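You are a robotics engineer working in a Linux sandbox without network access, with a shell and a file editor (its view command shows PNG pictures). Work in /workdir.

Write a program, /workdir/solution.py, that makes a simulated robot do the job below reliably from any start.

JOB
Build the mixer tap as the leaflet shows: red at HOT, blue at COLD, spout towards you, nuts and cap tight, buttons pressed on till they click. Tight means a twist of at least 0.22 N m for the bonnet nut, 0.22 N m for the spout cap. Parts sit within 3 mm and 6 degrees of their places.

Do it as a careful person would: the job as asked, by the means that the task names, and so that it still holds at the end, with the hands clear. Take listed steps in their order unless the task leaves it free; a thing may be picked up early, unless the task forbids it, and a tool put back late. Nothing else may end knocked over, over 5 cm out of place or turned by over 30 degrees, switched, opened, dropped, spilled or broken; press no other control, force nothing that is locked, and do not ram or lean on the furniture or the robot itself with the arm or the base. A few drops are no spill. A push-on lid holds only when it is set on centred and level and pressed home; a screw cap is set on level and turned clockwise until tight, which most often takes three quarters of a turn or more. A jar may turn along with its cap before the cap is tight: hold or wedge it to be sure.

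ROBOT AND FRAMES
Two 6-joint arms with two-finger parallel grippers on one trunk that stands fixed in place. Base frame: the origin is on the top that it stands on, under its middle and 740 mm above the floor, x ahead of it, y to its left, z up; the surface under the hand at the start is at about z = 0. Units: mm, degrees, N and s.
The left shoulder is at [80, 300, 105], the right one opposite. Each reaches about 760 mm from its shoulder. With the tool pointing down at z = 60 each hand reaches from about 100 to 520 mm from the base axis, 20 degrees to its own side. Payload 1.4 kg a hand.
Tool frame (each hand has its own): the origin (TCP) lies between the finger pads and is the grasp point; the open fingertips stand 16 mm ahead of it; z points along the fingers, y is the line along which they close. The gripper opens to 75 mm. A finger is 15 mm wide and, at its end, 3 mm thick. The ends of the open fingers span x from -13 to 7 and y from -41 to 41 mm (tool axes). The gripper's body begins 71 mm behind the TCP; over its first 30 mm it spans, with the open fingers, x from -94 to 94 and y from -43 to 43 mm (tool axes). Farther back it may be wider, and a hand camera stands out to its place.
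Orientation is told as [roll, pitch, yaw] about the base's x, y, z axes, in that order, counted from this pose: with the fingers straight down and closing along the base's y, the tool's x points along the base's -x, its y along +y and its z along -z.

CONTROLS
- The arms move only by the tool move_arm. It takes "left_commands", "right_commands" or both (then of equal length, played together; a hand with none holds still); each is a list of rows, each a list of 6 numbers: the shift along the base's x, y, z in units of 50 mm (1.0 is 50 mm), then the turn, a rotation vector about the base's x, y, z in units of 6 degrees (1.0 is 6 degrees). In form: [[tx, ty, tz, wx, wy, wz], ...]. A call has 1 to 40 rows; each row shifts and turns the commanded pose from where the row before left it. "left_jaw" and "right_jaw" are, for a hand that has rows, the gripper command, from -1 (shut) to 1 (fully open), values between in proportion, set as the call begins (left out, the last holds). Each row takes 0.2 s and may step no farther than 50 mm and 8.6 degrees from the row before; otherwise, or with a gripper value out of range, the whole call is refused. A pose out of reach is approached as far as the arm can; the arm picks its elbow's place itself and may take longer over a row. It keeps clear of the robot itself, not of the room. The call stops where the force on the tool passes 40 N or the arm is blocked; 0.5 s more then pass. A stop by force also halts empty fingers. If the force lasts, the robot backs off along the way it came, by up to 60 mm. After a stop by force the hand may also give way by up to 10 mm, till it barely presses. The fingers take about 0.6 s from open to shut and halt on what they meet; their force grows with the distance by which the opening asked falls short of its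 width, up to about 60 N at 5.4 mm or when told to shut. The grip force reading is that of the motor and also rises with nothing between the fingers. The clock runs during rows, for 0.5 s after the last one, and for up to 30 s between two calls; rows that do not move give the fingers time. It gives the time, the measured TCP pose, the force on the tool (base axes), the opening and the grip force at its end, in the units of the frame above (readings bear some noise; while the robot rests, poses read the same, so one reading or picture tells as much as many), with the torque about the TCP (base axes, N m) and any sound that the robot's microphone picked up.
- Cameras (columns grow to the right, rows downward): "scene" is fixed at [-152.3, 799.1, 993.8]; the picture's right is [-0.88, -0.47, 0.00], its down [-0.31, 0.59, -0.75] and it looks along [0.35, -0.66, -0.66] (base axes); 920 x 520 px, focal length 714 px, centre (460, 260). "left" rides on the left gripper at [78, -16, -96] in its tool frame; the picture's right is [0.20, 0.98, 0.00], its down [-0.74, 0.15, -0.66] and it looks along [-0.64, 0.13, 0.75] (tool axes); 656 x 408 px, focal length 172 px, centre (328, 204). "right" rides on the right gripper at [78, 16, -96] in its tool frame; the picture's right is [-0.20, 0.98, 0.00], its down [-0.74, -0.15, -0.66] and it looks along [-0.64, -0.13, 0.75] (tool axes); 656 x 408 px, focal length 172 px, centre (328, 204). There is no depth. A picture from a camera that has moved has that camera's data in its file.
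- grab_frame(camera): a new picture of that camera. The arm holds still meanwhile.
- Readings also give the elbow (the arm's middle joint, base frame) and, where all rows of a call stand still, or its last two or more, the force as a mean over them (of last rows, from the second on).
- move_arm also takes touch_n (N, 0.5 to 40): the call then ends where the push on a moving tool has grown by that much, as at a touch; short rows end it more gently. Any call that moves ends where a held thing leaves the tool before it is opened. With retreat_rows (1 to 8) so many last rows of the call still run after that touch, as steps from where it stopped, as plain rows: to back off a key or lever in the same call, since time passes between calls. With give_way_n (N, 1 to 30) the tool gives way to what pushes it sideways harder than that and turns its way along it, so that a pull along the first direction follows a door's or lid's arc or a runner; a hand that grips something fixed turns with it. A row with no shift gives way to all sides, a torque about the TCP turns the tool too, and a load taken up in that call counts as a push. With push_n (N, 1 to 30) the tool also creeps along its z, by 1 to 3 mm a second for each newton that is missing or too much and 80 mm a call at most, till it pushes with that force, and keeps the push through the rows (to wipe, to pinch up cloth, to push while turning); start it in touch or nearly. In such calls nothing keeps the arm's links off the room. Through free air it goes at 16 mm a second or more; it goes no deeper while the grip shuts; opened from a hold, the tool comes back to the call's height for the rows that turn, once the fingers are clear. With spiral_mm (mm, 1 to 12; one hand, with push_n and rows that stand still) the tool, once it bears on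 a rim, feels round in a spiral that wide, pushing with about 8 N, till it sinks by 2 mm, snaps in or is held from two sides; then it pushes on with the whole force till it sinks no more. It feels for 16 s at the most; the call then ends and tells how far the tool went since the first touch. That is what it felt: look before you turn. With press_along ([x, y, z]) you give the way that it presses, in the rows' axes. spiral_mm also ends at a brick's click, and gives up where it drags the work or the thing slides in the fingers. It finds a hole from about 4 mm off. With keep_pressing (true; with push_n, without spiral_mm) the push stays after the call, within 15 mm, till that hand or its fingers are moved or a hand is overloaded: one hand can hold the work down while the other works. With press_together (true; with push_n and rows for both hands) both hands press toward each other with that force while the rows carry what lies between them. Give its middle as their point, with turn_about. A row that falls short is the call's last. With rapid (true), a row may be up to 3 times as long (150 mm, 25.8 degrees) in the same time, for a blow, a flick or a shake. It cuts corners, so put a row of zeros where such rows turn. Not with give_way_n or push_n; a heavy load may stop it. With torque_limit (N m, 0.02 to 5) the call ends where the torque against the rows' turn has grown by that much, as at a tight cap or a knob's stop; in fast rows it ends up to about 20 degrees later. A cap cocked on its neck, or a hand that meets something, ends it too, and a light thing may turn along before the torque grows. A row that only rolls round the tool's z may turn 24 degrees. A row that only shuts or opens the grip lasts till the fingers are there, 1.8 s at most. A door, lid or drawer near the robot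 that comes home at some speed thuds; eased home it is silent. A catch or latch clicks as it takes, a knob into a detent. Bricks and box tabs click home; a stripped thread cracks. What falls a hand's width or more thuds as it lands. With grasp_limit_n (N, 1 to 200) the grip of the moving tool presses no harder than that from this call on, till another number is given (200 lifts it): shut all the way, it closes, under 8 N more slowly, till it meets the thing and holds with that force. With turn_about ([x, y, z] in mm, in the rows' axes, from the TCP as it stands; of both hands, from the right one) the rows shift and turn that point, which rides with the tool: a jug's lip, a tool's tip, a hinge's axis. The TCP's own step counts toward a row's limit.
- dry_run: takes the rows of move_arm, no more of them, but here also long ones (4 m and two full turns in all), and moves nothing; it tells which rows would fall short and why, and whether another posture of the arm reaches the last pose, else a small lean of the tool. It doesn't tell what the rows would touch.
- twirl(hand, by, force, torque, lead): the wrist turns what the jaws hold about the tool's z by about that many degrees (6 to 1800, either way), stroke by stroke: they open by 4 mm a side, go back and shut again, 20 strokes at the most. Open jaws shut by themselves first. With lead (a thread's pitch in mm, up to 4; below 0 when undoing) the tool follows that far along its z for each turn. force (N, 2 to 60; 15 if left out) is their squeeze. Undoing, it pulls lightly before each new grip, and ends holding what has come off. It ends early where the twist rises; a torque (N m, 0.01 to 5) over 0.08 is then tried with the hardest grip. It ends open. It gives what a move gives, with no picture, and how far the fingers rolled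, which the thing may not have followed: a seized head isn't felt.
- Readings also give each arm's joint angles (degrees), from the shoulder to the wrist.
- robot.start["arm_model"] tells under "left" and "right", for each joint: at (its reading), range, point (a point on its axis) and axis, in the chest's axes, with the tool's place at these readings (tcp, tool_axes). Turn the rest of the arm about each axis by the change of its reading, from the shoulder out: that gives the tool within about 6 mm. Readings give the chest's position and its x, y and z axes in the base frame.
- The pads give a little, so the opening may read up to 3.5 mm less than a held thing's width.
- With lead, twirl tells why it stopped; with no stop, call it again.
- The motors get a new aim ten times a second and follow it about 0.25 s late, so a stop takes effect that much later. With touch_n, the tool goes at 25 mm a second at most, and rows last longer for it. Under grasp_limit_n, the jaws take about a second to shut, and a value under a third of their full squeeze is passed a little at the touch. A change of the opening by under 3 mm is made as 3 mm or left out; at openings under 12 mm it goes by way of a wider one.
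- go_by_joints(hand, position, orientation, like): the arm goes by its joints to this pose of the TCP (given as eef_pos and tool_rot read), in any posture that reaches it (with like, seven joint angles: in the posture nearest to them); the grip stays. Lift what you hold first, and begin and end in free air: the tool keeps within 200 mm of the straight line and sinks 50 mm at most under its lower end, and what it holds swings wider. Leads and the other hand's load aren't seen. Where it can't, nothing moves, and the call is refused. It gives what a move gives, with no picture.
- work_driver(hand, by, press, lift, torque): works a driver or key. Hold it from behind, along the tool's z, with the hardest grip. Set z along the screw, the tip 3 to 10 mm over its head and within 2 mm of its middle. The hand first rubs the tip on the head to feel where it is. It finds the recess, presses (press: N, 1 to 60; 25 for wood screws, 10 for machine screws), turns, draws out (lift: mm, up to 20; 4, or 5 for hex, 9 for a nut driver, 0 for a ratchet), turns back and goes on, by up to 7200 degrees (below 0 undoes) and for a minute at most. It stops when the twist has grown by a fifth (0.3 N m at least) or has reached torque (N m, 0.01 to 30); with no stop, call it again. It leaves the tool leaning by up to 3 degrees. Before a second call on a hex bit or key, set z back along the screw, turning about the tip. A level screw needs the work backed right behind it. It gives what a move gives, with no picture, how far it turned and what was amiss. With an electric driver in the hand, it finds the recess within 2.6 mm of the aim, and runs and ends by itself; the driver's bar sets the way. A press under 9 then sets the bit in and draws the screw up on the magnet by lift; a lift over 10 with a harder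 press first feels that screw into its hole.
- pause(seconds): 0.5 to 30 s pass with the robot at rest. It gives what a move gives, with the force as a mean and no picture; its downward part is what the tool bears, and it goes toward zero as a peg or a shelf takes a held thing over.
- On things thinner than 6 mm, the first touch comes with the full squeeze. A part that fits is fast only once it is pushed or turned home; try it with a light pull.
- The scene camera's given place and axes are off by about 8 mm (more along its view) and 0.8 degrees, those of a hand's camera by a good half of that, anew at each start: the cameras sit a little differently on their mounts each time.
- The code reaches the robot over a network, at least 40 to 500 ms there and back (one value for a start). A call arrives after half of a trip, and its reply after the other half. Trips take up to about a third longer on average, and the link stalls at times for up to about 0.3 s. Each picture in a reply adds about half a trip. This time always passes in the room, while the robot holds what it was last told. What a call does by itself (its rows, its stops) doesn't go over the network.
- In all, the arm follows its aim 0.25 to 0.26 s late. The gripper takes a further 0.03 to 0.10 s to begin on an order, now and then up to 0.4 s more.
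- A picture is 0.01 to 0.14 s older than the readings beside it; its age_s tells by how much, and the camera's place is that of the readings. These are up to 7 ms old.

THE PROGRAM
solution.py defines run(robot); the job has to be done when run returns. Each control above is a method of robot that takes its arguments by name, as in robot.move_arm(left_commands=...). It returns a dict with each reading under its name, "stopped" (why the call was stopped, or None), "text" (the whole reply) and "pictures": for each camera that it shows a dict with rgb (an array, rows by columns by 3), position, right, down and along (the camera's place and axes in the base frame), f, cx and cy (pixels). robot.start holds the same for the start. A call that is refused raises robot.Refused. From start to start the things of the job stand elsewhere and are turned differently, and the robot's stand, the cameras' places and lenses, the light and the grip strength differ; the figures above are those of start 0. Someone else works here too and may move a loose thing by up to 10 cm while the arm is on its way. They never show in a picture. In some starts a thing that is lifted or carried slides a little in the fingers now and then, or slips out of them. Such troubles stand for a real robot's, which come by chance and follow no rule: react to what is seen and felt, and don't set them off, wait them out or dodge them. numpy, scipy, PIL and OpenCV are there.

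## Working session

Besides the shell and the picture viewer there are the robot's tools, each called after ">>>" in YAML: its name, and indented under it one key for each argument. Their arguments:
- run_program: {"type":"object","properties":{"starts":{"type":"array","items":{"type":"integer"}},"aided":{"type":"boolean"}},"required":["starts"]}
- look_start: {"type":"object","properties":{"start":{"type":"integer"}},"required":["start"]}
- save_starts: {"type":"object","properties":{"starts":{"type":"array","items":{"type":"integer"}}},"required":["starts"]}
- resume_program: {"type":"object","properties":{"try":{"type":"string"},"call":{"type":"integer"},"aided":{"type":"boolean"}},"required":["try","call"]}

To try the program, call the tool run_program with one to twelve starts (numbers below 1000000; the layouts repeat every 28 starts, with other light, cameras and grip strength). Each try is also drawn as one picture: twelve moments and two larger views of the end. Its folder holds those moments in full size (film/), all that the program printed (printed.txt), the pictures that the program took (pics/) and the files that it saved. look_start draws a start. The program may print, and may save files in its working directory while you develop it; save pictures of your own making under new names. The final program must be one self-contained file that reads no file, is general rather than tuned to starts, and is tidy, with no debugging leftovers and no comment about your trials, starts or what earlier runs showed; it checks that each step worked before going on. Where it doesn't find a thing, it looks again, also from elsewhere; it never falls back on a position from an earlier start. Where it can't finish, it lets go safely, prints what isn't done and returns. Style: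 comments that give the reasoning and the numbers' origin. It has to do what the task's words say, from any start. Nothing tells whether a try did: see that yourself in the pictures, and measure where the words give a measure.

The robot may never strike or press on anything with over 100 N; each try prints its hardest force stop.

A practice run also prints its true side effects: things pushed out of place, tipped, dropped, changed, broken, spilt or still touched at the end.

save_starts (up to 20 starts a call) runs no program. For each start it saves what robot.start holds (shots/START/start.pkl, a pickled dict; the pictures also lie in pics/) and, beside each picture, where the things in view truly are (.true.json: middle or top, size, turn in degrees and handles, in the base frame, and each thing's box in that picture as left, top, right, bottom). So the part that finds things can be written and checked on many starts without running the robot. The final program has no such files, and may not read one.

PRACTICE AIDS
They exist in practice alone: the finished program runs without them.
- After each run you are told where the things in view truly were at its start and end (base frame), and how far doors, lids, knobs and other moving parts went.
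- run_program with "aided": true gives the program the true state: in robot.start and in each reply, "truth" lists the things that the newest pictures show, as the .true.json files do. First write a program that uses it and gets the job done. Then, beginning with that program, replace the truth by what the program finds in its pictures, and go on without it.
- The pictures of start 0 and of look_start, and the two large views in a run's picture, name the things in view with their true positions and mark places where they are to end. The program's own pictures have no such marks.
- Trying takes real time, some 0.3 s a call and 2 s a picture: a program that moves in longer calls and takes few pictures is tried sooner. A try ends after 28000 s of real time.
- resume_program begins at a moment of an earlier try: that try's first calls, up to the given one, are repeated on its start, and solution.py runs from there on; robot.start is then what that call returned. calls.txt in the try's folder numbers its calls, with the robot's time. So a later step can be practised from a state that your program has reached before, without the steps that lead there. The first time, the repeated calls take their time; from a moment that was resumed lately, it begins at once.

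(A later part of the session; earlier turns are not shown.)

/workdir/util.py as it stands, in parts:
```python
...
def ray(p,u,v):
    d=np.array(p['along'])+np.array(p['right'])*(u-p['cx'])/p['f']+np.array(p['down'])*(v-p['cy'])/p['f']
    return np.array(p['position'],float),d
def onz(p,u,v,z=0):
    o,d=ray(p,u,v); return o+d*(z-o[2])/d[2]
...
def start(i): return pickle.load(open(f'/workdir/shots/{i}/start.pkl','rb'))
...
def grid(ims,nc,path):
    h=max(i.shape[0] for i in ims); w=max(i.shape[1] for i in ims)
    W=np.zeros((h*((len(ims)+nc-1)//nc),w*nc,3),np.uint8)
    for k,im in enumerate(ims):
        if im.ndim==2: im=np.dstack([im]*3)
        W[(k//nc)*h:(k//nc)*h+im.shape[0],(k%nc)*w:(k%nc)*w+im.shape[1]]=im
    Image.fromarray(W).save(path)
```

View /workdir/v/a.png

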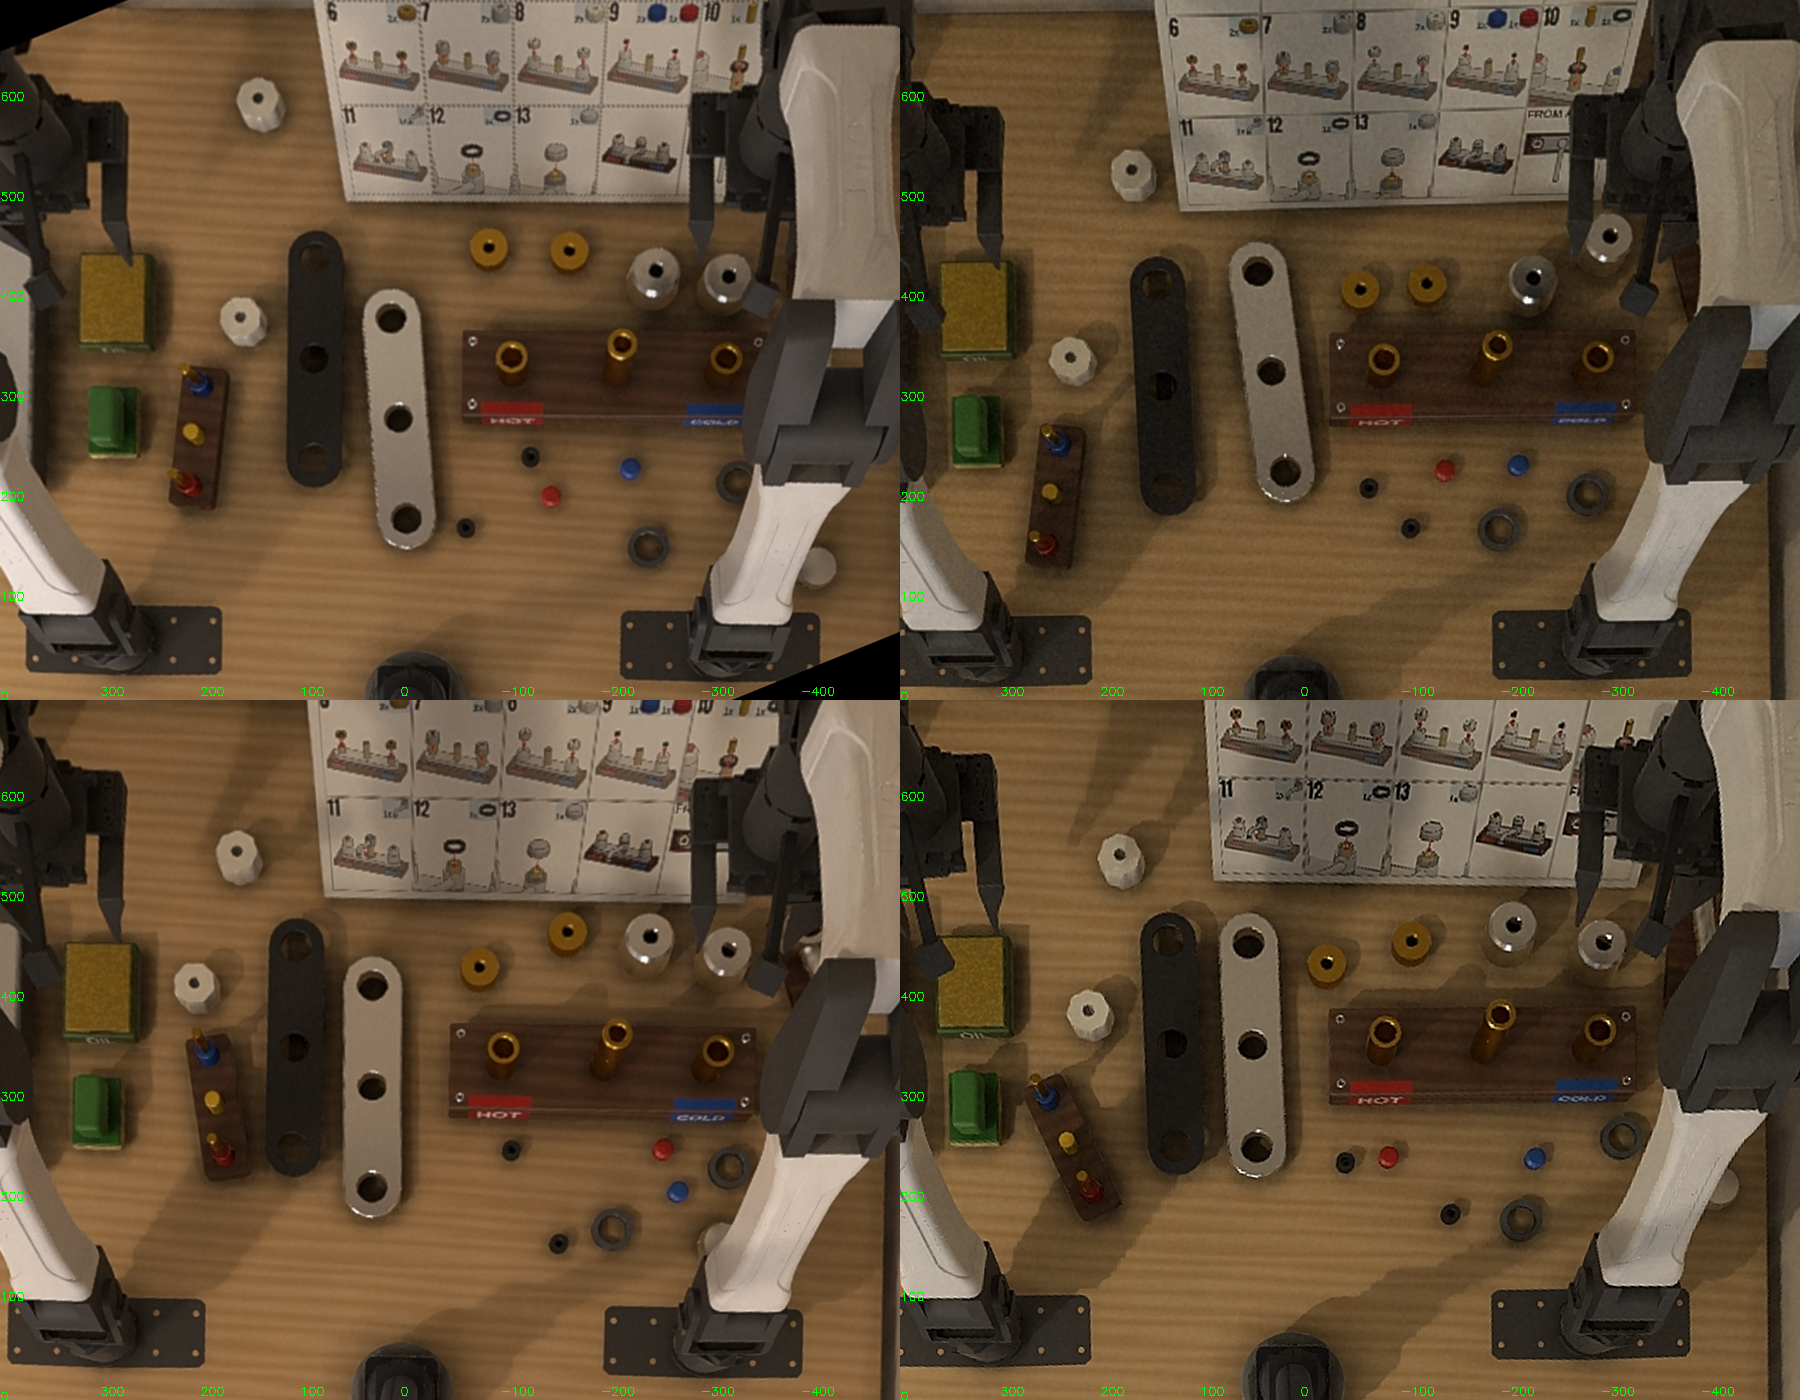

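```bash
cd /workdir; python3 - <<'E'
from util import *
p=start(0)['pictures']['scene']
bl=onz(p,333,328,0); print(bl)
o,d=ray(p,243,201); t=(bl[1]-o[1])/d[1]; print(o+t*d)
o,d=ray(p,376,94); t=(650-o[0])/d[0]; print(o+t*d)
E
cat > solution.py <<'E'
import numpy as np, time, os
from scipy.spatial.transform import Rotation as Rot
np.set_printoptions(suppress=True,precision=1,linewidth=200)
def rot(r): return Rot.from_euler('xyz',r,degrees=True)
def run(robot):
    print(os.getcwd(), os.listdir('.'), [a for a in dir(robot) if not a.startswith('_')])
    try:
        import util; print('util ok')
    except Exception as e: print(e)
    st={'r':robot.start}
    def go(h,pos,rpy,**kw):
        r=st['r']
        dp=np.array(pos)-np.array(r[h+'_eef_pos'])
        dr=(rot(rpy)*rot(r[h+'_tool_rot']).inv()).as_rotvec(degrees=True)
        n=int(max(1,np.ceil(np.linalg.norm(dp)/30),np.ceil(np.linalg.norm(dr)/8)))
        rows=[list(dp/n/50)+list(dr/n/6)]*n
        t=time.time()
        r=robot.move_arm(**{h+'_commands':[[float(x) for x in w] for w in rows]},**kw)
        st['r']=r
        print(pos,rpy,'->',r[h+'_eef_pos'],r[h+'_tool_rot'],r[h+'_contact_force'],r['stopped'],r['t'],list(r['pictures']),round(time.time()-t,2))
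        return r
    r=go('right',[400,-297,230],[0,0,0]); print(r['text']); print(r.keys())
    for z,x in [(270,560),(190,510),(110,460)]:
        ys=[-250,-150,-50,30]
        if z==190: ys=ys[::-1]
        for y in ys:
            go('right',[x,y,z],[0,-15,10])
            t=time.time(); g=robot.grab_frame(camera='right'); print(time.time()-t)
    print(g['text'],g.keys())
E
```

```text
[495.8  91.8   0. ]
[652.   91.8 244.8]
[ 650.  -330.5  250.3]
```

```bash
cd /workdir; sed -i 's/\[(270,560),(190,510),(110,460)\]/[(250,600),(170,555),(90,505)]/' solution.py; sed -i "s/    for z,x in/    go('right',[500,-250,250],[0,-15,10])\n    for z,x in/" solution.py
```

```text
(no output)
```

>>> run_program:
  starts: [0]
  aided: true

```text
start 0: the program ran to its end; ended at 22 s after 26 calls; force stops 0; side effects: none; picture: runs/003_start0/film.png
truly, at the start (base frame, mm): base plate middle [346.0, 127.0, 17.0], turned 0.0 degrees; deck cover middle [319.0, 34.0, 8.0], turned -2.0 degrees; valve seat middle [247.0, -67.0, 5.0], turned -112.0 degrees; bell cover middle [436.0, -212.0, 17.0], turned -94.0 degrees; tap knob middle [406.0, 213.0, 12.0], turned -86.0 degrees; bearing ring middle [179.0, -267.0, 4.0], turned -93.0 degrees; valve seat middle [207.0, -111.0, 5.0], turned -82.0 degrees; cold cartridge middle [275.0, 231.0, 39.0], turned -77.0 degrees; bell cover middle [428.0, -311.0, 17.0], turned -74.0 degrees; tap knob middle [492.0, 201.0, 12.0], turned -78.0 degrees; bearing ring middle [243.0, -336.0, 4.0], turned -85.0 degrees; diverter middle [226.0, 219.0, 21.0], turned -77.0 degrees; spout middle [482.0, -395.0, 40.0], turned -89.0 degrees; bonnet nut middle [426.0, -40.0, 7.0], turned -89.0 degrees; hot button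 middle [175.0, -201.0, 6.0], turned -121.0 degrees; bonnet nut middle [411.0, -146.0, 7.0], turned -92.0 degrees
truly, at the end (base frame, mm): base plate middle [346.0, 127.0, 17.0], turned 0.0 degrees; deck cover middle [319.0, 34.0, 8.0], turned -2.0 degrees; valve seat middle [247.0, -67.0, 5.0], turned -112.0 degrees; bell cover middle [436.0, -212.0, 17.0], turned -94.0 degrees; tap knob middle [406.0, 213.0, 12.0], turned -86.0 degrees; bearing ring middle [179.0, -267.0, 4.0], turned -93.0 degrees; valve seat middle [207.0, -111.0, 5.0], turned -82.0 degrees; cold cartridge middle [275.0, 231.0, 39.0], turned -77.0 degrees; bell cover middle [428.0, -311.0, 17.0], turned -74.0 degrees; tap knob middle [492.0, 201.0, 12.0], turned -78.0 degrees; bearing ring middle [243.0, -336.0, 4.0], turned -85.0 degrees; diverter middle [226.0, 219.0, 21.0], turned -77.0 degrees; spout middle [482.0, -395.0, 40.0], turned -89.0 degrees; bonnet nut middle [426.0, -40.0, 7.0], turned -89.0 degrees; hot button middle [175.0, -201.0, 6.0], turned -121.0 degrees; bonnet nut middle [411.0, -146.0, 7.0], turned -92.0 degrees
pproached as far as the arm can: row 2 (row 2: joint 4 at its end (1 is at the shoulder); short by 26.0 mm and 0.0 degrees)
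right joints allow a turn about the tool's z of: [120.0, -120.0]
chest position: [-0.0, 0.0, 105.1]
chest axes: [[1.0, 0.0, 0.0], [0.0, 1.0, 0.0], [0.0, 0.0, 1.0]]
dict_keys(['stopped', 'text', 't', 'left_eef_pos', 'left_tool_rot', 'left_contact_force', 'left_ft_torque', 'left_gripper_width', 'left_finger_force', 'left_joint angles', 'left_elbow', 'right_eef_pos', 'right_tool_rot', 'right_contact_force', 'right_ft_torque', 'right_gripper_width', 'right_finger_force', 'right_joint angles', 'right_elbow', 'right hand out of reach, approached as far as the arm can', "right joints allow a turn about the tool's z of", 'chest position', 'chest axes', 'truth', 'pictures'])
[500, -250, 250] [0, -15, 10] -> [403.9, -294.8, 159.5] [0.4, -2.1, -0.1] [-1.7, 0.3, -0.1] None 2.1 [] 0.47
[600, -250, 250] [0, -15, 10] -> [411.0, -292.8, 161.2] [0.4, -2.9, 0.2] [-2.3, -0.3, -1.2] None 3.1 [] 0.46
0.7453224658966064
[600, -150, 250] [0, -15, 10] -> [417.4, -286.9, 162.8] [0.4, -3.8, 1.1] [-2.3, -0.7, -0.7] None 4.6 [] 0.53
0.5291862487792969
[600, -50, 250] [0, -15, 10] -> [420.9, -281.1, 163.2] [0.5, -4.3, 1.6] [-1.9, 0.6, -1.4] None 6.0 [] 0.49
0.7130842208862305
[600, 30, 250] [0, -15, 10] -> [424.6, -272.4, 164.1] [0.5, -4.8, 2.2] [-2.0, 0.1, -1.0] None 7.5 [] 0.51
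0.5301423072814941
[555, -250, 170] [0, -15, 10] -> [441.4, -270.1, 163.8] [0.7, -6.4, 2.3] [-1.9, -0.5, -1.2] None 9.0 [] 0.51
0.4698669910430908
[555, -150, 170] [0, -15, 10] -> [452.9, -256.6, 163.1] [0.7, -7.5, 3.9] [-2.1, 0.0, -1.2] None 10.4 [] 0.49
0.5097239017486572
[555, -50, 170] [0, -15, 10] -> [458.9, -240.0, 162.3] [0.8, -8.4, 4.6] [-2.5, -0.4, -1.4] None 11.9 [] 0.48
0.6264386177062988
[555, 30, 170] [0, -15, 10] -> [464.4, -221.6, 161.2] [1.0, -9.2, 4.8] [-0.9, -0.4, -0.2] None 13.3 [] 0.52
0.4638998508453369
[505, -250, 90] [0, -15, 10] -> [499.9, -250.5, 91.0] [-0.4, -13.9, 8.4] [0.3, 0.0, 0.3] None 15.1 [] 0.68
0.5527019500732422
[505, -150, 90] [0, -15, 10] -> [513.4, -148.3, 89.1] [0.4, -17.3, 11.8] [-2.7, -0.6, -0.1] None 17.2 [] 0.78
0.7029275894165039
[505, -50, 90] [0, -15, 10] -> [504.2, -65.5, 87.1] [-0.1, -15.1, 10.0] [0.4, -0.2, -0.5] None 19.5 [] 0.87
0.5438699722290039
[505, 30, 90] [0, -15, 10] -> [504.4, -62.3, 89.9] [0.2, -15.6, 9.8] [-1.3, -1.1, -0.7] None 20.9 [] 0.49
0.5149827003479004
taken dict_keys(['stopped', 'text', 'taken', 'truth', 'pictures'])
```

```bash
cd /workdir; ls -R runs/003_start0 | head -70; head -c 2500 runs/003_start0/printed.txt; cat runs/003_start0/calls.txt | head -8
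```

```text
runs/003_start0:
calls.txt
film
film.png
pics
printed.txt
solution.py

runs/003_start0/film:
00_0s.png
01_0s.png
02_6s.png
03_6s.png
04_6s.png
05_12s.png
06_12s.png
07_17s.png
08_17s.png
09_17s.png
10_22s.png
11_22s.png

runs/003_start0/pics:
000_left.json
000_left.png
000_right.json
000_right.png
000_scene.json
000_scene.png
004_right.json
004_right.png
006_right.json
006_right.png
009_right.json
009_right.png
011_right.json
011_right.png
013_right.json
013_right.png
015_right.json
015_right.png
018_right.json
018_right.png
020_right.json
020_right.png
022_right.json
022_right.png
025_right.json
025_right.png
027_right.json
027_right.png
029_right.json
029_right.png
/workdir/runs/003_start0 ['.link', 'solution.py', 'printed.txt', 'pics'] ['Refused', 'start']
No module named 'util'
[400, -297, 230] [0, 0, 0] -> [400.5, -297.3, 154.7] [0.4, -1.0, -0.6] [-2.4, -0.3, -1.2] None 1.1 [] 0.57
t: 1.1
left_eef_pos: [399.4, 296.3, 119.7]
left_tool_rot: [-0.5, -0.5, 0.4]
left_contact_force: [-0.2, -0.6, -0.6]
left_ft_torque: [0.02, 0.01, 0.02]
left_gripper_width: 75.0
left_finger_force: 0.1
left_joint angles: [0.3, 24.6, 0.0, 75.7, 79.2, 89.5, 0.7]
left_elbow: [190.1, 298.9, 344.9]
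right_eef_pos: [400.5, -297.3, 154.7]
right_tool_rot: [0.4, -1.0, -0.6]
right_contact_force: [-2.4, -0.3, -1.2]
right_ft_torque: [-0.01, -0.01, 0.02]
right_gripper_width: 75.0
right_finger_force: 0.0
right_joint angles: [0.2, 25.5, 0.0, 66.3, 87.2, 89.6, 0.8]
right_elbow: [194.0, -300.1, 343.2]
right hand out of reach, approached as far as the arm can: row 2 (row 2: joint 4 at its end (1 is at the shoulder); short by 26.0 mm and 0.0 degrees)
right joints allow a turn about the tool's z of: [120.0, -120.0]
chest position: [-0.0, 0.0, 105.1]
chest axes: [[1.0, 0.0, 0.0], [0.0, 1.0, 0.0], [0.0, 0.0, 1.0]]
dict_keys(['stopped', 'text', 't', 'left_eef_pos', 'left_tool_rot', 'left_contact_force', 'left_ft_torque', 'left_gripper_width', 'left_finger_force', 'left_joint angles', 'left_elbow', 'right_eef_pos', 'right_tool_rot', 'right_contact_force', 'right_ft_torque', 'right_gripper_width', 'right_finger_force', 'right_joint angles', 'right_elbow', 'right hand out of reach, approached as far as the arm can', "right joints allow a turn about the tool's z of", 'chest position', 'chest axes', 'truth', 'pictures'])
[500, -250, 250] [0, -15, 10] -> [403.9, -294.8, 159.5] [0.4, -2.1, -0.1] [-1.7, 0.3, -0.1] None 2.1 [] 0.47
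[600, -250, 250] [0, -15, 10] -> [411.0, -292.8, 161.2] [0.4, -2.9, 0.2] [-2.3, -0.3, -1.2] None 3.1 [] 0.46
0.7453224658966064
[600, -150, 250] [0, -15, 10] -> [417.4, -286.9, 162.8] [0.4, -3.8, 1.1] [-2.3, -0.7, -0.7] None 4.6 [] 0.53
0.5291862487792969
[600, -50, 250] [0, -15, 10] -> [420.9, -281.1, 163.2] [0.5, -4.3, 1.6] [-1.9, 0.6, -1.4] None 6.0 [] 0.49
0.7130842208862305
[600, 30, 250] [0, -15, 10] -> [424.6, -272.4, 164.1] [0.5, -4.8, 2.2] [-2.0, 0.1, -1.0] None 7.5 [] 0.51
0.5301423072814941
[555, -250, 170] [0, -15, 10] -> [441.4, -270.1, 163.8] [0.7, -6.4, 2.3] [-1.9, -0.5, -1.2] None 9.0 [] 0.51
0.4698669910430908
[555, -150, 170] [0, -15, 10] -> [452.9, -256.6, 163.1] [0.7, -7.5, 3.9] [-2.1, 0.0, -1.2] None 10.4 [] 0.49
0.5097239011 1.1 s move_arm
2 2.1 s move_arm
3 3.1 s move_arm
4 3.4 s grab_frame
5 4.6 s move_arm
6 4.9 s grab_frame
7 6.0 s move_arm
8 6.3 s grab_frame
```

View /workdir/runs/003_start0/film.png

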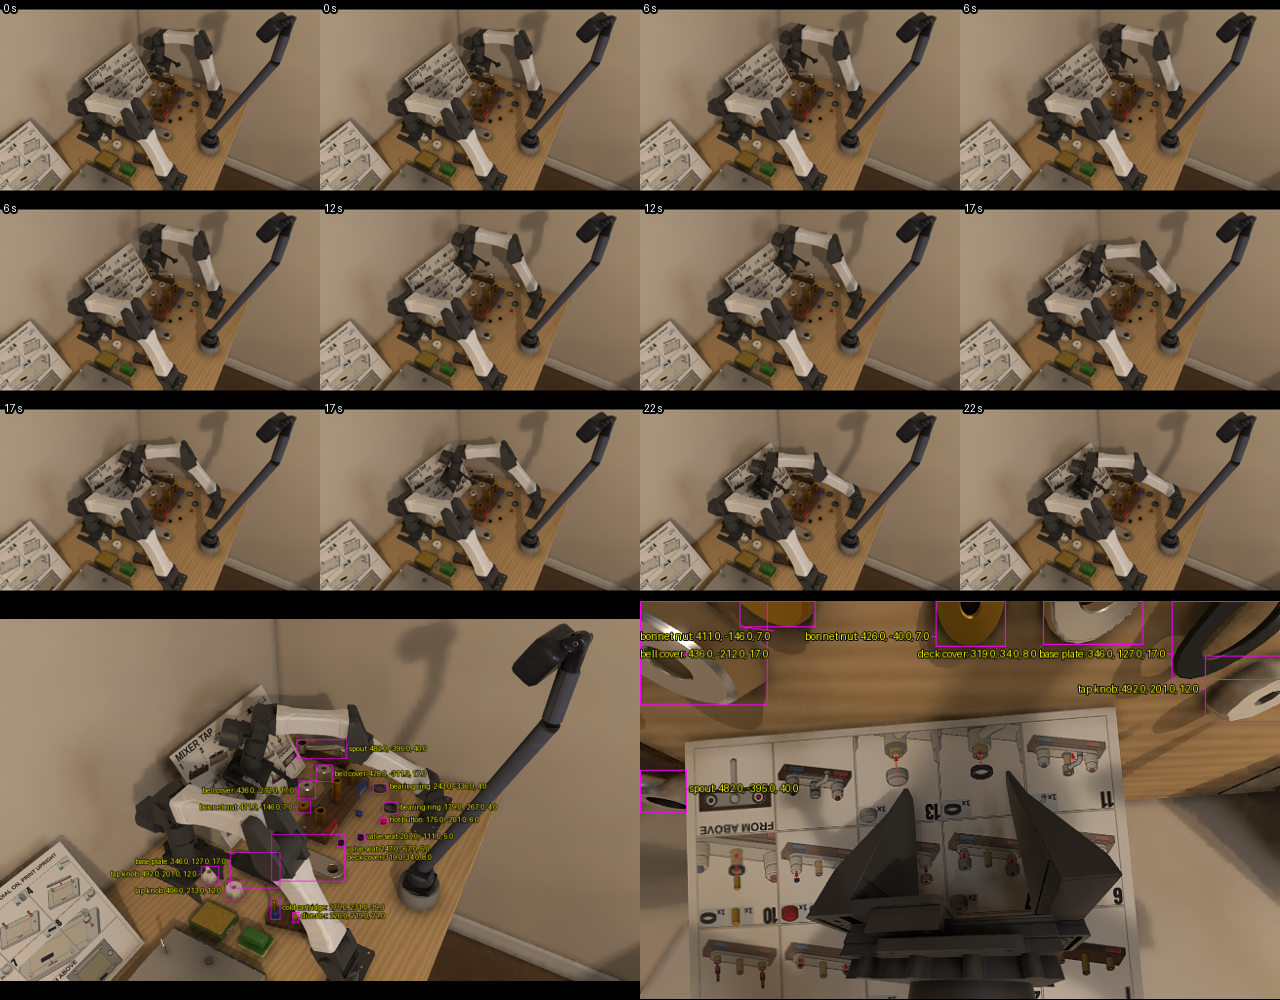

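```bash
cd /workdir; cat > kin.py <<'E'
import numpy as np
from scipy.spatial.transform import Rotation as Rot
from scipy.optimize import least_squares
R0=np.diag([-1.,1,-1])
def toolR(rpy): return Rot.from_euler('xyz',rpy,degrees=True).as_matrix()@R0
def rodr(a,t):
    K=np.array([[0,-a[2],a[1]],[a[2],0,-a[0]],[-a[1],a[0],0]])
    return np.eye(3)+np.sin(t)*K+(1-np.cos(t))*K@K
class Kin:
    def __init__(s,m,chest=(0,0,105)):
        idx=[0,1,3,4,5,6]
        s.at=np.array(m['at'])[idx]; s.rng=np.array(m['range'])[idx]
        s.pt=np.array(m['point'])[idx]+chest; s.ax=np.array(m['axis'])[idx]; s.ax/=np.linalg.norm(s.ax,axis=1)[:,None]
        s.tcp=np.array(m['tcp'])+chest; s.R=np.array(m['tool_axes']).T
    def fk(s,q):
        R=np.eye(3); t=np.zeros(3); ax=[];pt=[]
        for i in range(6):
            ax.append(R@s.ax[i]); pt.append(R@s.pt[i]+t)
            Ri=rodr(s.ax[i],np.radians(q[i]-s.at[i]))
            t=R@(s.pt[i]-Ri@s.pt[i])+t; R=R@Ri
        return R@s.tcp+t,R@s.R,np.array(ax),np.array(pt)
    def ik(s,p,R,q0=None):
        q=np.array(s.at if q0 is None else q0,float)
        for it in range(60):
            pp,RR,ax,pt=s.fk(q)
            e=np.r_[p-pp,200*Rot.from_matrix(R@RR.T).as_rotvec()]
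            if np.linalg.norm(e)<0.05: break
            J=np.vstack([np.cross(ax,pp-pt).T,200*ax.T])
            dq=np.degrees(np.linalg.solve(J.T@J+25*np.eye(6),J.T@e))
            q=q+dq*min(1,20/np.abs(dq).max())
        return q,np.linalg.norm(e),min((q-s.rng[:,0]).min(),(s.rng[:,1]-q).min())
E
python3 - <<'E'
from util import *; from kin import *
s=start(0); K=Kin(s['arm_model']['right'])
print(K.fk([0.2, 25.5, 66.3, 87.2, 89.6, 0.8])[:2])
for pitch in [0,-5,-10,-20,-30]:
  print('pitch',pitch,'rows z, cols r from axis (60,-300): q5')
  rs=[60,100,140,180,220,260,300,340,380,420,460,500,540]
  print('    ',' '.join('%4d'%r for r in rs))
  for z in [10,60,100,130,150,170,190,210,240]:
    o=[]
    for r in rs:
        q,e,m=K.ik(np.array([60+r,-300,z]),toolR([0,pitch,0]))
        o.append('%4.0f'%q[3] if e<1 and m>0 else ('  x%d'%np.argmin(np.minimum(q-K.rng[:,0],K.rng[:,1]-q)) if e<1 else '   -'))
    print('%4d'%z,' '.join(o))
E
```

```text
(array([ 400.6, -297.1,  154.6]), array([[-1.,  0.,  0.],
       [ 0.,  1.,  0.],
       [-0.,  0., -1.]]))
pitch 0 rows z, cols r from axis (60,-300): q5
       60  100  140  180  220  260  300  340  380  420  460  500  540
  10   61   54   50   48   48   50   52   56   61   69   81    -    -
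  60   74   68   63   61   60   61   63   67   72   79    -    -    -
 100   83   77   73   71   70   70   72   75   81   x3    -    -    -
 130   x3   84   80   78   77   77   79   82   x3   x3    -    -    -
 150   x3   x3   84   82   81   82   83   87   x3    -    -    -    -
 170   x3   x3   x3   87   86   86   x3   x3   x3    -    -    -    -
 190   x3   x3   x3   x3   x3   x3   x3   x3    -    -    -    -    -
 210   x3   x3   x3   x3   x3   x3   x3   x3    -    -    -    -    -
 240   x3   x3   x3   x3   x3   x3   x3    -    -    -    -    -    -
pitch -5 rows z, cols r from axis (60,-300): q5
       60  100  140  180  220  260  300  340  380  420  460  500  540
  10   62   53   48   45   44   45   47   50   54   60   69    -    -
  60   74   67   61   58   56   56   58   60   64   71   81    -    -
 100   83   76   71   67   66   65   67   69   73   80    -    -    -
 130   x3   82   77   74   73   72   73   76   81   x3    -    -    -
 150   x3   86   82   79   77   77   78   81   86   x3    -    -    -
 170   x3   x3   86   83   82   81   83   86   x3    -    -    -    -
 190   x3   x3   x3   88   86   86   88   x3   x3    -    -    -    -
 210   x3   x3   x3   x3   x3   x3   x3   x3    -    -    -    -    -
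 240   x3   x3   x3   x3   x3   x3   x3   x3    -    -    -    -    -
pitch -10 rows z, cols r from axis (60,-300): q5
       60  100  140  180  220  260  300  340  380  420  460  500  540
  10   64   53   46   41   39   39   41   43   47   52   59   71    -
  60   75   66   59   55   52   51   52   54   57   62   70    -    -
 100   82   74   68   64   62   61   61   63   66   71   81    -    -
 130   87   80   75   71   69   67   68   70   73   79   x3    -    -
 150   x3   84   79   75   73   72   72   74   78   85    -    -    -
 170   x3   x3   83   80   77   77   77   79   83   x3    -    -    -
 190   x3   x3   87   84   82   81   82   84   x3    -    -    -    -
 210   x3   x3   x3   x3   87   86   87   x3   x3    -    -    -    -
 240   x3   x3   x3   x3   x3   x3   x3   x3    -    -    -    -    -
pitch -20 rows z, cols r from axis (60,-300): q5
       60  100  140  180  220  260  300  340  380  420  460  500  540
  10   68   54   43   35   31   29   28   30   32   36   41   48   59
  60   76   65   55   49   44   41   41   41   43   46   51   58   78
 100   81   72   64   58   54   51   50   50   52   55   60   69    -
 130   85   77   70   65   60   58   57   57   59   62   68   81    -
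 150   x3   80   74   69   65   62   61   62   63   67   73    -    -
 170   x3   84   78   73   69   67   66   66   68   72   80    -    -
 190   x3   87   82   77   73   71   70   71   73   78   x3    -    -
 210   x3   x3   85   81   78   76   75   76   79   85    -    -    -
 240   x3   x3   x3   87   85   83   83   84   x3    -    -    -    -
pitch -30 rows z, cols r from axis (60,-300): q5
       60  100  140  180  220  260  300  340  380  420  460  500  540
  10   75   57   42   30   22   18   16   16   17   20   24   29   35
  60   77   64   53   43   36   31   29   28   29   31   34   39   46
 100   80   70   60   52   46   41   39   37   38   39   42   47   56
 130   83   74   65   58   52   48   46   44   45   46   49   55   65
 150   85   77   69   62   57   53   50   49   49   51   54   60   78
 170   88   80   72   66   61   57   54   53   54   55   59   66    -
 190   x3   83   76   70   65   61   59   58   58   60   65   74    -
 210   x3   86   79   73   69   66   63   63   63   66   71    -    -
 240   x3   x3   84   79   75   72   70   70   71   74   84    -    -
```

```bash
cd /workdir; cat > ex_head.py <<'E'
import time, os, pickle
np.set_printoptions(suppress=True,precision=1,linewidth=200)
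class Dev:
    def __init__(s,robot):
        s.robot=robot; s.r=robot.start
        s.K={h:Kin(robot.start['arm_model'][h]) for h in ('left','right')}
        s.log=[]
    def pose(s,h): return np.array(s.r[h+'_eef_pos']),toolR(s.r[h+'_tool_rot'])
    def move(s,h,rows,**kw):
        r=s.robot.move_arm(**{h+'_commands':[[float(x) for x in w] for w in rows]},**kw); s.r=r
        return r
    def show(s,h,tag=''):
        r=s.r
        print(tag,r['t'],r[h+'_eef_pos'],r[h+'_tool_rot'],'F',r[h+'_contact_force'],r[h+'_ft_torque'],'w',r[h+'_gripper_width'],r[h+'_finger_force'],r['stopped'],[ (k,r[k]) for k in r if 'reach' in k or 'sound' in k or 'heard' in k])
    def go(s,h,pos,rpy,step=30,still=0,**kw):
        p,R=s.pose(h)
        dp=np.array(pos)-p
        dr=Rot.from_matrix(toolR(rpy)@R.T).as_rotvec(degrees=True)
        n=int(max(1,np.ceil(np.linalg.norm(dp)/step),np.ceil(np.linalg.norm(dr)/8)))
        r=s.move(h,[list(dp/n/50)+list(dr/n/6)]*n+[[0]*6]*still,**kw)
        s.show(h,f'{pos} {rpy} ->')
        return r
    def grab(s,c,tag=''):
        g=s.robot.grab_frame(camera=c)
        p=g['pictures'][c]
        s.log.append(dict(tag=tag,cam=c,pic=p,truth=g.get('truth'),r={k:v for k,v in s.r.items() if k not in('pictures','truth')}))
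        return p
    def save(s): pickle.dump(s.log,open('log.pkl','wb'))
E
cat > ex1.py <<'E'
def run(robot):
    d=Dev(robot)
    d.go('right',[420,-250,150],[0,-25,10])
    for z,x,pitch in [(260,560,-50),(190,540,-45),(120,510,-35)]:
        ys=[-260,-170,-80,0]
        if z==190: ys=ys[::-1]
        for y in ys:
            yaw=np.degrees(np.arctan2(y+300,x-60))*.6
            d.go('right',[x,y,z],[0,pitch,yaw])
            d.grab('right')
    d.go('right',[400,-250,150],[0,-10,0])
    for p in [[380,-200,150],[300,-200,160],[260,-250,120],[230,-150,100],[420,-380,130],[200,-330,100]]:
        d.go('right',p,[0,0,0]); d.grab('right')
    for p in [[400,200,130],[300,220,130],[360,100,110]]:
        d.go('left',p,[0,0,0]); d.grab('left')
    d.save()
E
cat kin.py ex_head.py ex1.py > solution.py
```

```text
(no output)
```

>>> run_program:
  starts: [0]
  aided: true

```text
start 0: the program ran to its end; ended at 49 s after 44 calls; force stops 0; side effects: none; picture: runs/004_start0/film.png
truly, at the start (base frame, mm): base plate middle [346.0, 127.0, 17.0], turned 0.0 degrees; deck cover middle [319.0, 34.0, 8.0], turned -2.0 degrees; valve seat middle [247.0, -67.0, 5.0], turned -112.0 degrees; bell cover middle [436.0, -212.0, 17.0], turned -94.0 degrees; tap knob middle [406.0, 213.0, 12.0], turned -86.0 degrees; bearing ring middle [179.0, -267.0, 4.0], turned -93.0 degrees; valve seat middle [207.0, -111.0, 5.0], turned -82.0 degrees; cold cartridge middle [275.0, 231.0, 39.0], turned -77.0 degrees; bell cover middle [428.0, -311.0, 17.0], turned -74.0 degrees; tap knob middle [492.0, 201.0, 12.0], turned -78.0 degrees; bearing ring middle [243.0, -336.0, 4.0], turned -85.0 degrees; diverter middle [226.0, 219.0, 21.0], turned -77.0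 degrees; spout middle [482.0, -395.0, 40.0], turned -89.0 degrees; bonnet nut middle [426.0, -40.0, 7.0], turned -89.0 degrees; hot button middle [175.0, -201.0, 6.0], turned -121.0 degrees; bonnet nut middle [411.0, -146.0, 7.0], turned -92.0 degrees
truly, at the end (base frame, mm): base plate middle [346.0, 127.0, 17.0], turned 0.0 degrees; deck cover middle [319.0, 34.0, 8.0], turned -2.0 degrees; valve seat middle [247.0, -67.0, 5.0], turned -112.0 degrees; hot cartridge middle [177.0, 208.0, 39.0], turned -77.0 degrees; bell cover middle [436.0, -212.0, 17.0], turned -94.0 degrees; tap knob middle [406.0, 213.0, 12.0], turned -86.0 degrees; bearing ring middle [179.0, -267.0, 4.0], turned -93.0 degrees; valve seat middle [207.0, -111.0, 5.0], turned -82.0 degrees; cold cartridge middle [275.0, 231.0, 39.0], turned -77.0 degrees; bell cover middle [428.0, -311.0, 17.0], turned -74.0 degrees; tap knob middle [492.0, 201.0, 12.0], turned -78.0 degrees; bearing ring middle [243.0, -336.0, 4.0], turned -85.0 degrees; diverter middle [226.0, 219.0, 21.0], turned -77.0 degrees; spout middle [482.0, -395.0, 40.0], turned -89.0 degrees; bonnet nut middle [426.0, -40.0, 7.0], turned -89.0 degrees; hot button middle [175.0, -201.0, 6.0], turned -121.0 degrees
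 75.0 0.1 None []
[540, -80, 190] [0, -45, np.float64(14.774138871698167)] -> 12.9 [541.2, -80.0, 184.8] [-0.2, -44.3, 13.5] F [1.9, 1.7, 1.1] [0.02, 0.04, 0.01] w 75.0 0.1 None []
[540, -170, 190] [0, -45, np.float64(9.09244083018756)] -> 14.9 [538.7, -169.2, 189.8] [0.3, -45.4, 8.8] F [2.5, 0.2, 0.7] [0.05, 0.03, -0.04] w 75.0 0.1 None []
[540, -260, 190] [0, -45, np.float64(2.858185014435707)] -> 17.1 [541.4, -260.9, 190.8] [0.3, -45.2, 2.9] F [1.7, 0.0, 1.4] [0.04, 0.03, 0.0] w 75.0 0.0 None []
[510, -260, 120] [0, -35, np.float64(3.047764716008742)] -> 19.0 [508.8, -259.4, 125.6] [0.0, -35.6, 3.9] F [-0.9, 0.0, 1.0] [0.0, -0.01, 0.02] w 75.0 0.1 None []
[510, -170, 120] [0, -35, np.float64(9.668050939853574)] -> 20.8 [513.0, -168.1, 119.7] [0.7, -35.8, 10.0] F [-1.9, -0.6, -0.8] [-0.06, -0.02, 0.01] w 75.0 0.0 None []
[510, -80, 120] [0, -35, np.float64(15.632097186294569)] -> 22.7 [512.2, -79.0, 119.5] [0.3, -35.4, 15.5] F [-1.9, -0.7, 0.0] [0.02, 0.0, 0.05] w 75.0 0.0 None []
[510, 0, 120] [0, -35, np.float64(20.21404051558787)] -> 24.9 [507.4, -0.4, 121.2] [-0.2, -34.7, 19.8] F [-2.2, -2.2, -1.2] [0.01, 0.0, -0.02] w 75.0 0.0 None []
[400, -250, 150] [0, -10, 0] -> 28.1 [405.5, -251.8, 145.9] [-0.9, -10.2, -0.7] F [1.4, -0.3, -0.3] [0.01, -0.01, -0.02] w 75.0 0.1 None []
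[380, -200, 150] [0, 0, 0] -> 29.5 [376.5, -201.1, 151.7] [0.0, 0.1, 1.0] F [-2.1, -0.9, -1.6] [-0.01, 0.0, -0.01] w 75.0 0.0 None []
[300, -200, 160] [0, 0, 0] -> 31.4 [297.3, -201.0, 160.1] [-0.2, 1.5, 0.6] F [1.2, 1.1, 0.5] [-0.01, 0.03, 0.02] w 75.0 0.0 None []
[260, -250, 120] [0, 0, 0] -> 33.2 [256.5, -247.4, 120.4] [0.1, 0.5, -2.2] F [0.5, 0.0, 0.3] [0.02, 0.03, -0.01] w 75.0 0.0 None []
[230, -150, 100] [0, 0, 0] -> 35.2 [230.3, -152.3, 99.9] [0.6, -0.5, 2.2] F [-0.8, -0.8, -0.4] [-0.04, 0.01, 0.03] w 75.0 0.0 None []
[420, -380, 130] [0, 0, 0] -> 38.6 [427.1, -378.7, 129.5] [-0.2, -1.7, -1.6] F [-2.0, 0.5, -1.1] [0.01, -0.02, -0.03] w 75.0 0.1 None []
[200, -330, 100] [0, 0, 0] -> 41.5 [199.8, -329.6, 100.5] [0.2, 0.6, 0.5] F [-0.4, -0.8, 0.7] [0.0, -0.01, 0.03] w 75.0 0.1 None []
[400, 200, 130] [0, 0, 0] -> 43.8 [400.9, 199.1, 130.5] [-0.6, -0.6, -0.6] F [-1.9, 0.8, -0.3] [-0.02, -0.05, -0.03] w 75.0 0.0 None []
[300, 220, 130] [0, 0, 0] -> 45.7 [297.7, 221.4, 130.7] [0.5, 1.7, 0.0] F [0.5, -0.2, 0.1] [0.01, -0.02, -0.01] w 75.0 0.2 None []
[360, 100, 110] [0, 0, 0] -> 48.0 [363.6, 98.6, 109.3] [-0.7, -1.6, -0.2] F [-0.6, 1.0, -1.1] [0.01, 0.0, -0.03] w 75.0 0.1 None []
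```

```bash
cd /workdir; python3 - <<'E'
from util import *
L=pickle.load(open('runs/004_start0/log.pkl','rb'))
grid([np.ascontiguousarray(cv2.resize(l['pic']['rgb'][::-1,::-1],None,fx=1.4,fy=1.4,interpolation=cv2.INTER_CUBIC)[150:]) for l in [L[3],L[2],L[1],L[0],L[5],L[7],L[10],L[8]]],2,'v/a.png')
grid([np.ascontiguousarray(l['pic']['rgb'][::-1,::-1]) for l in L[12:]],3,'v/b.png')
E
```

```text
(no output)
```

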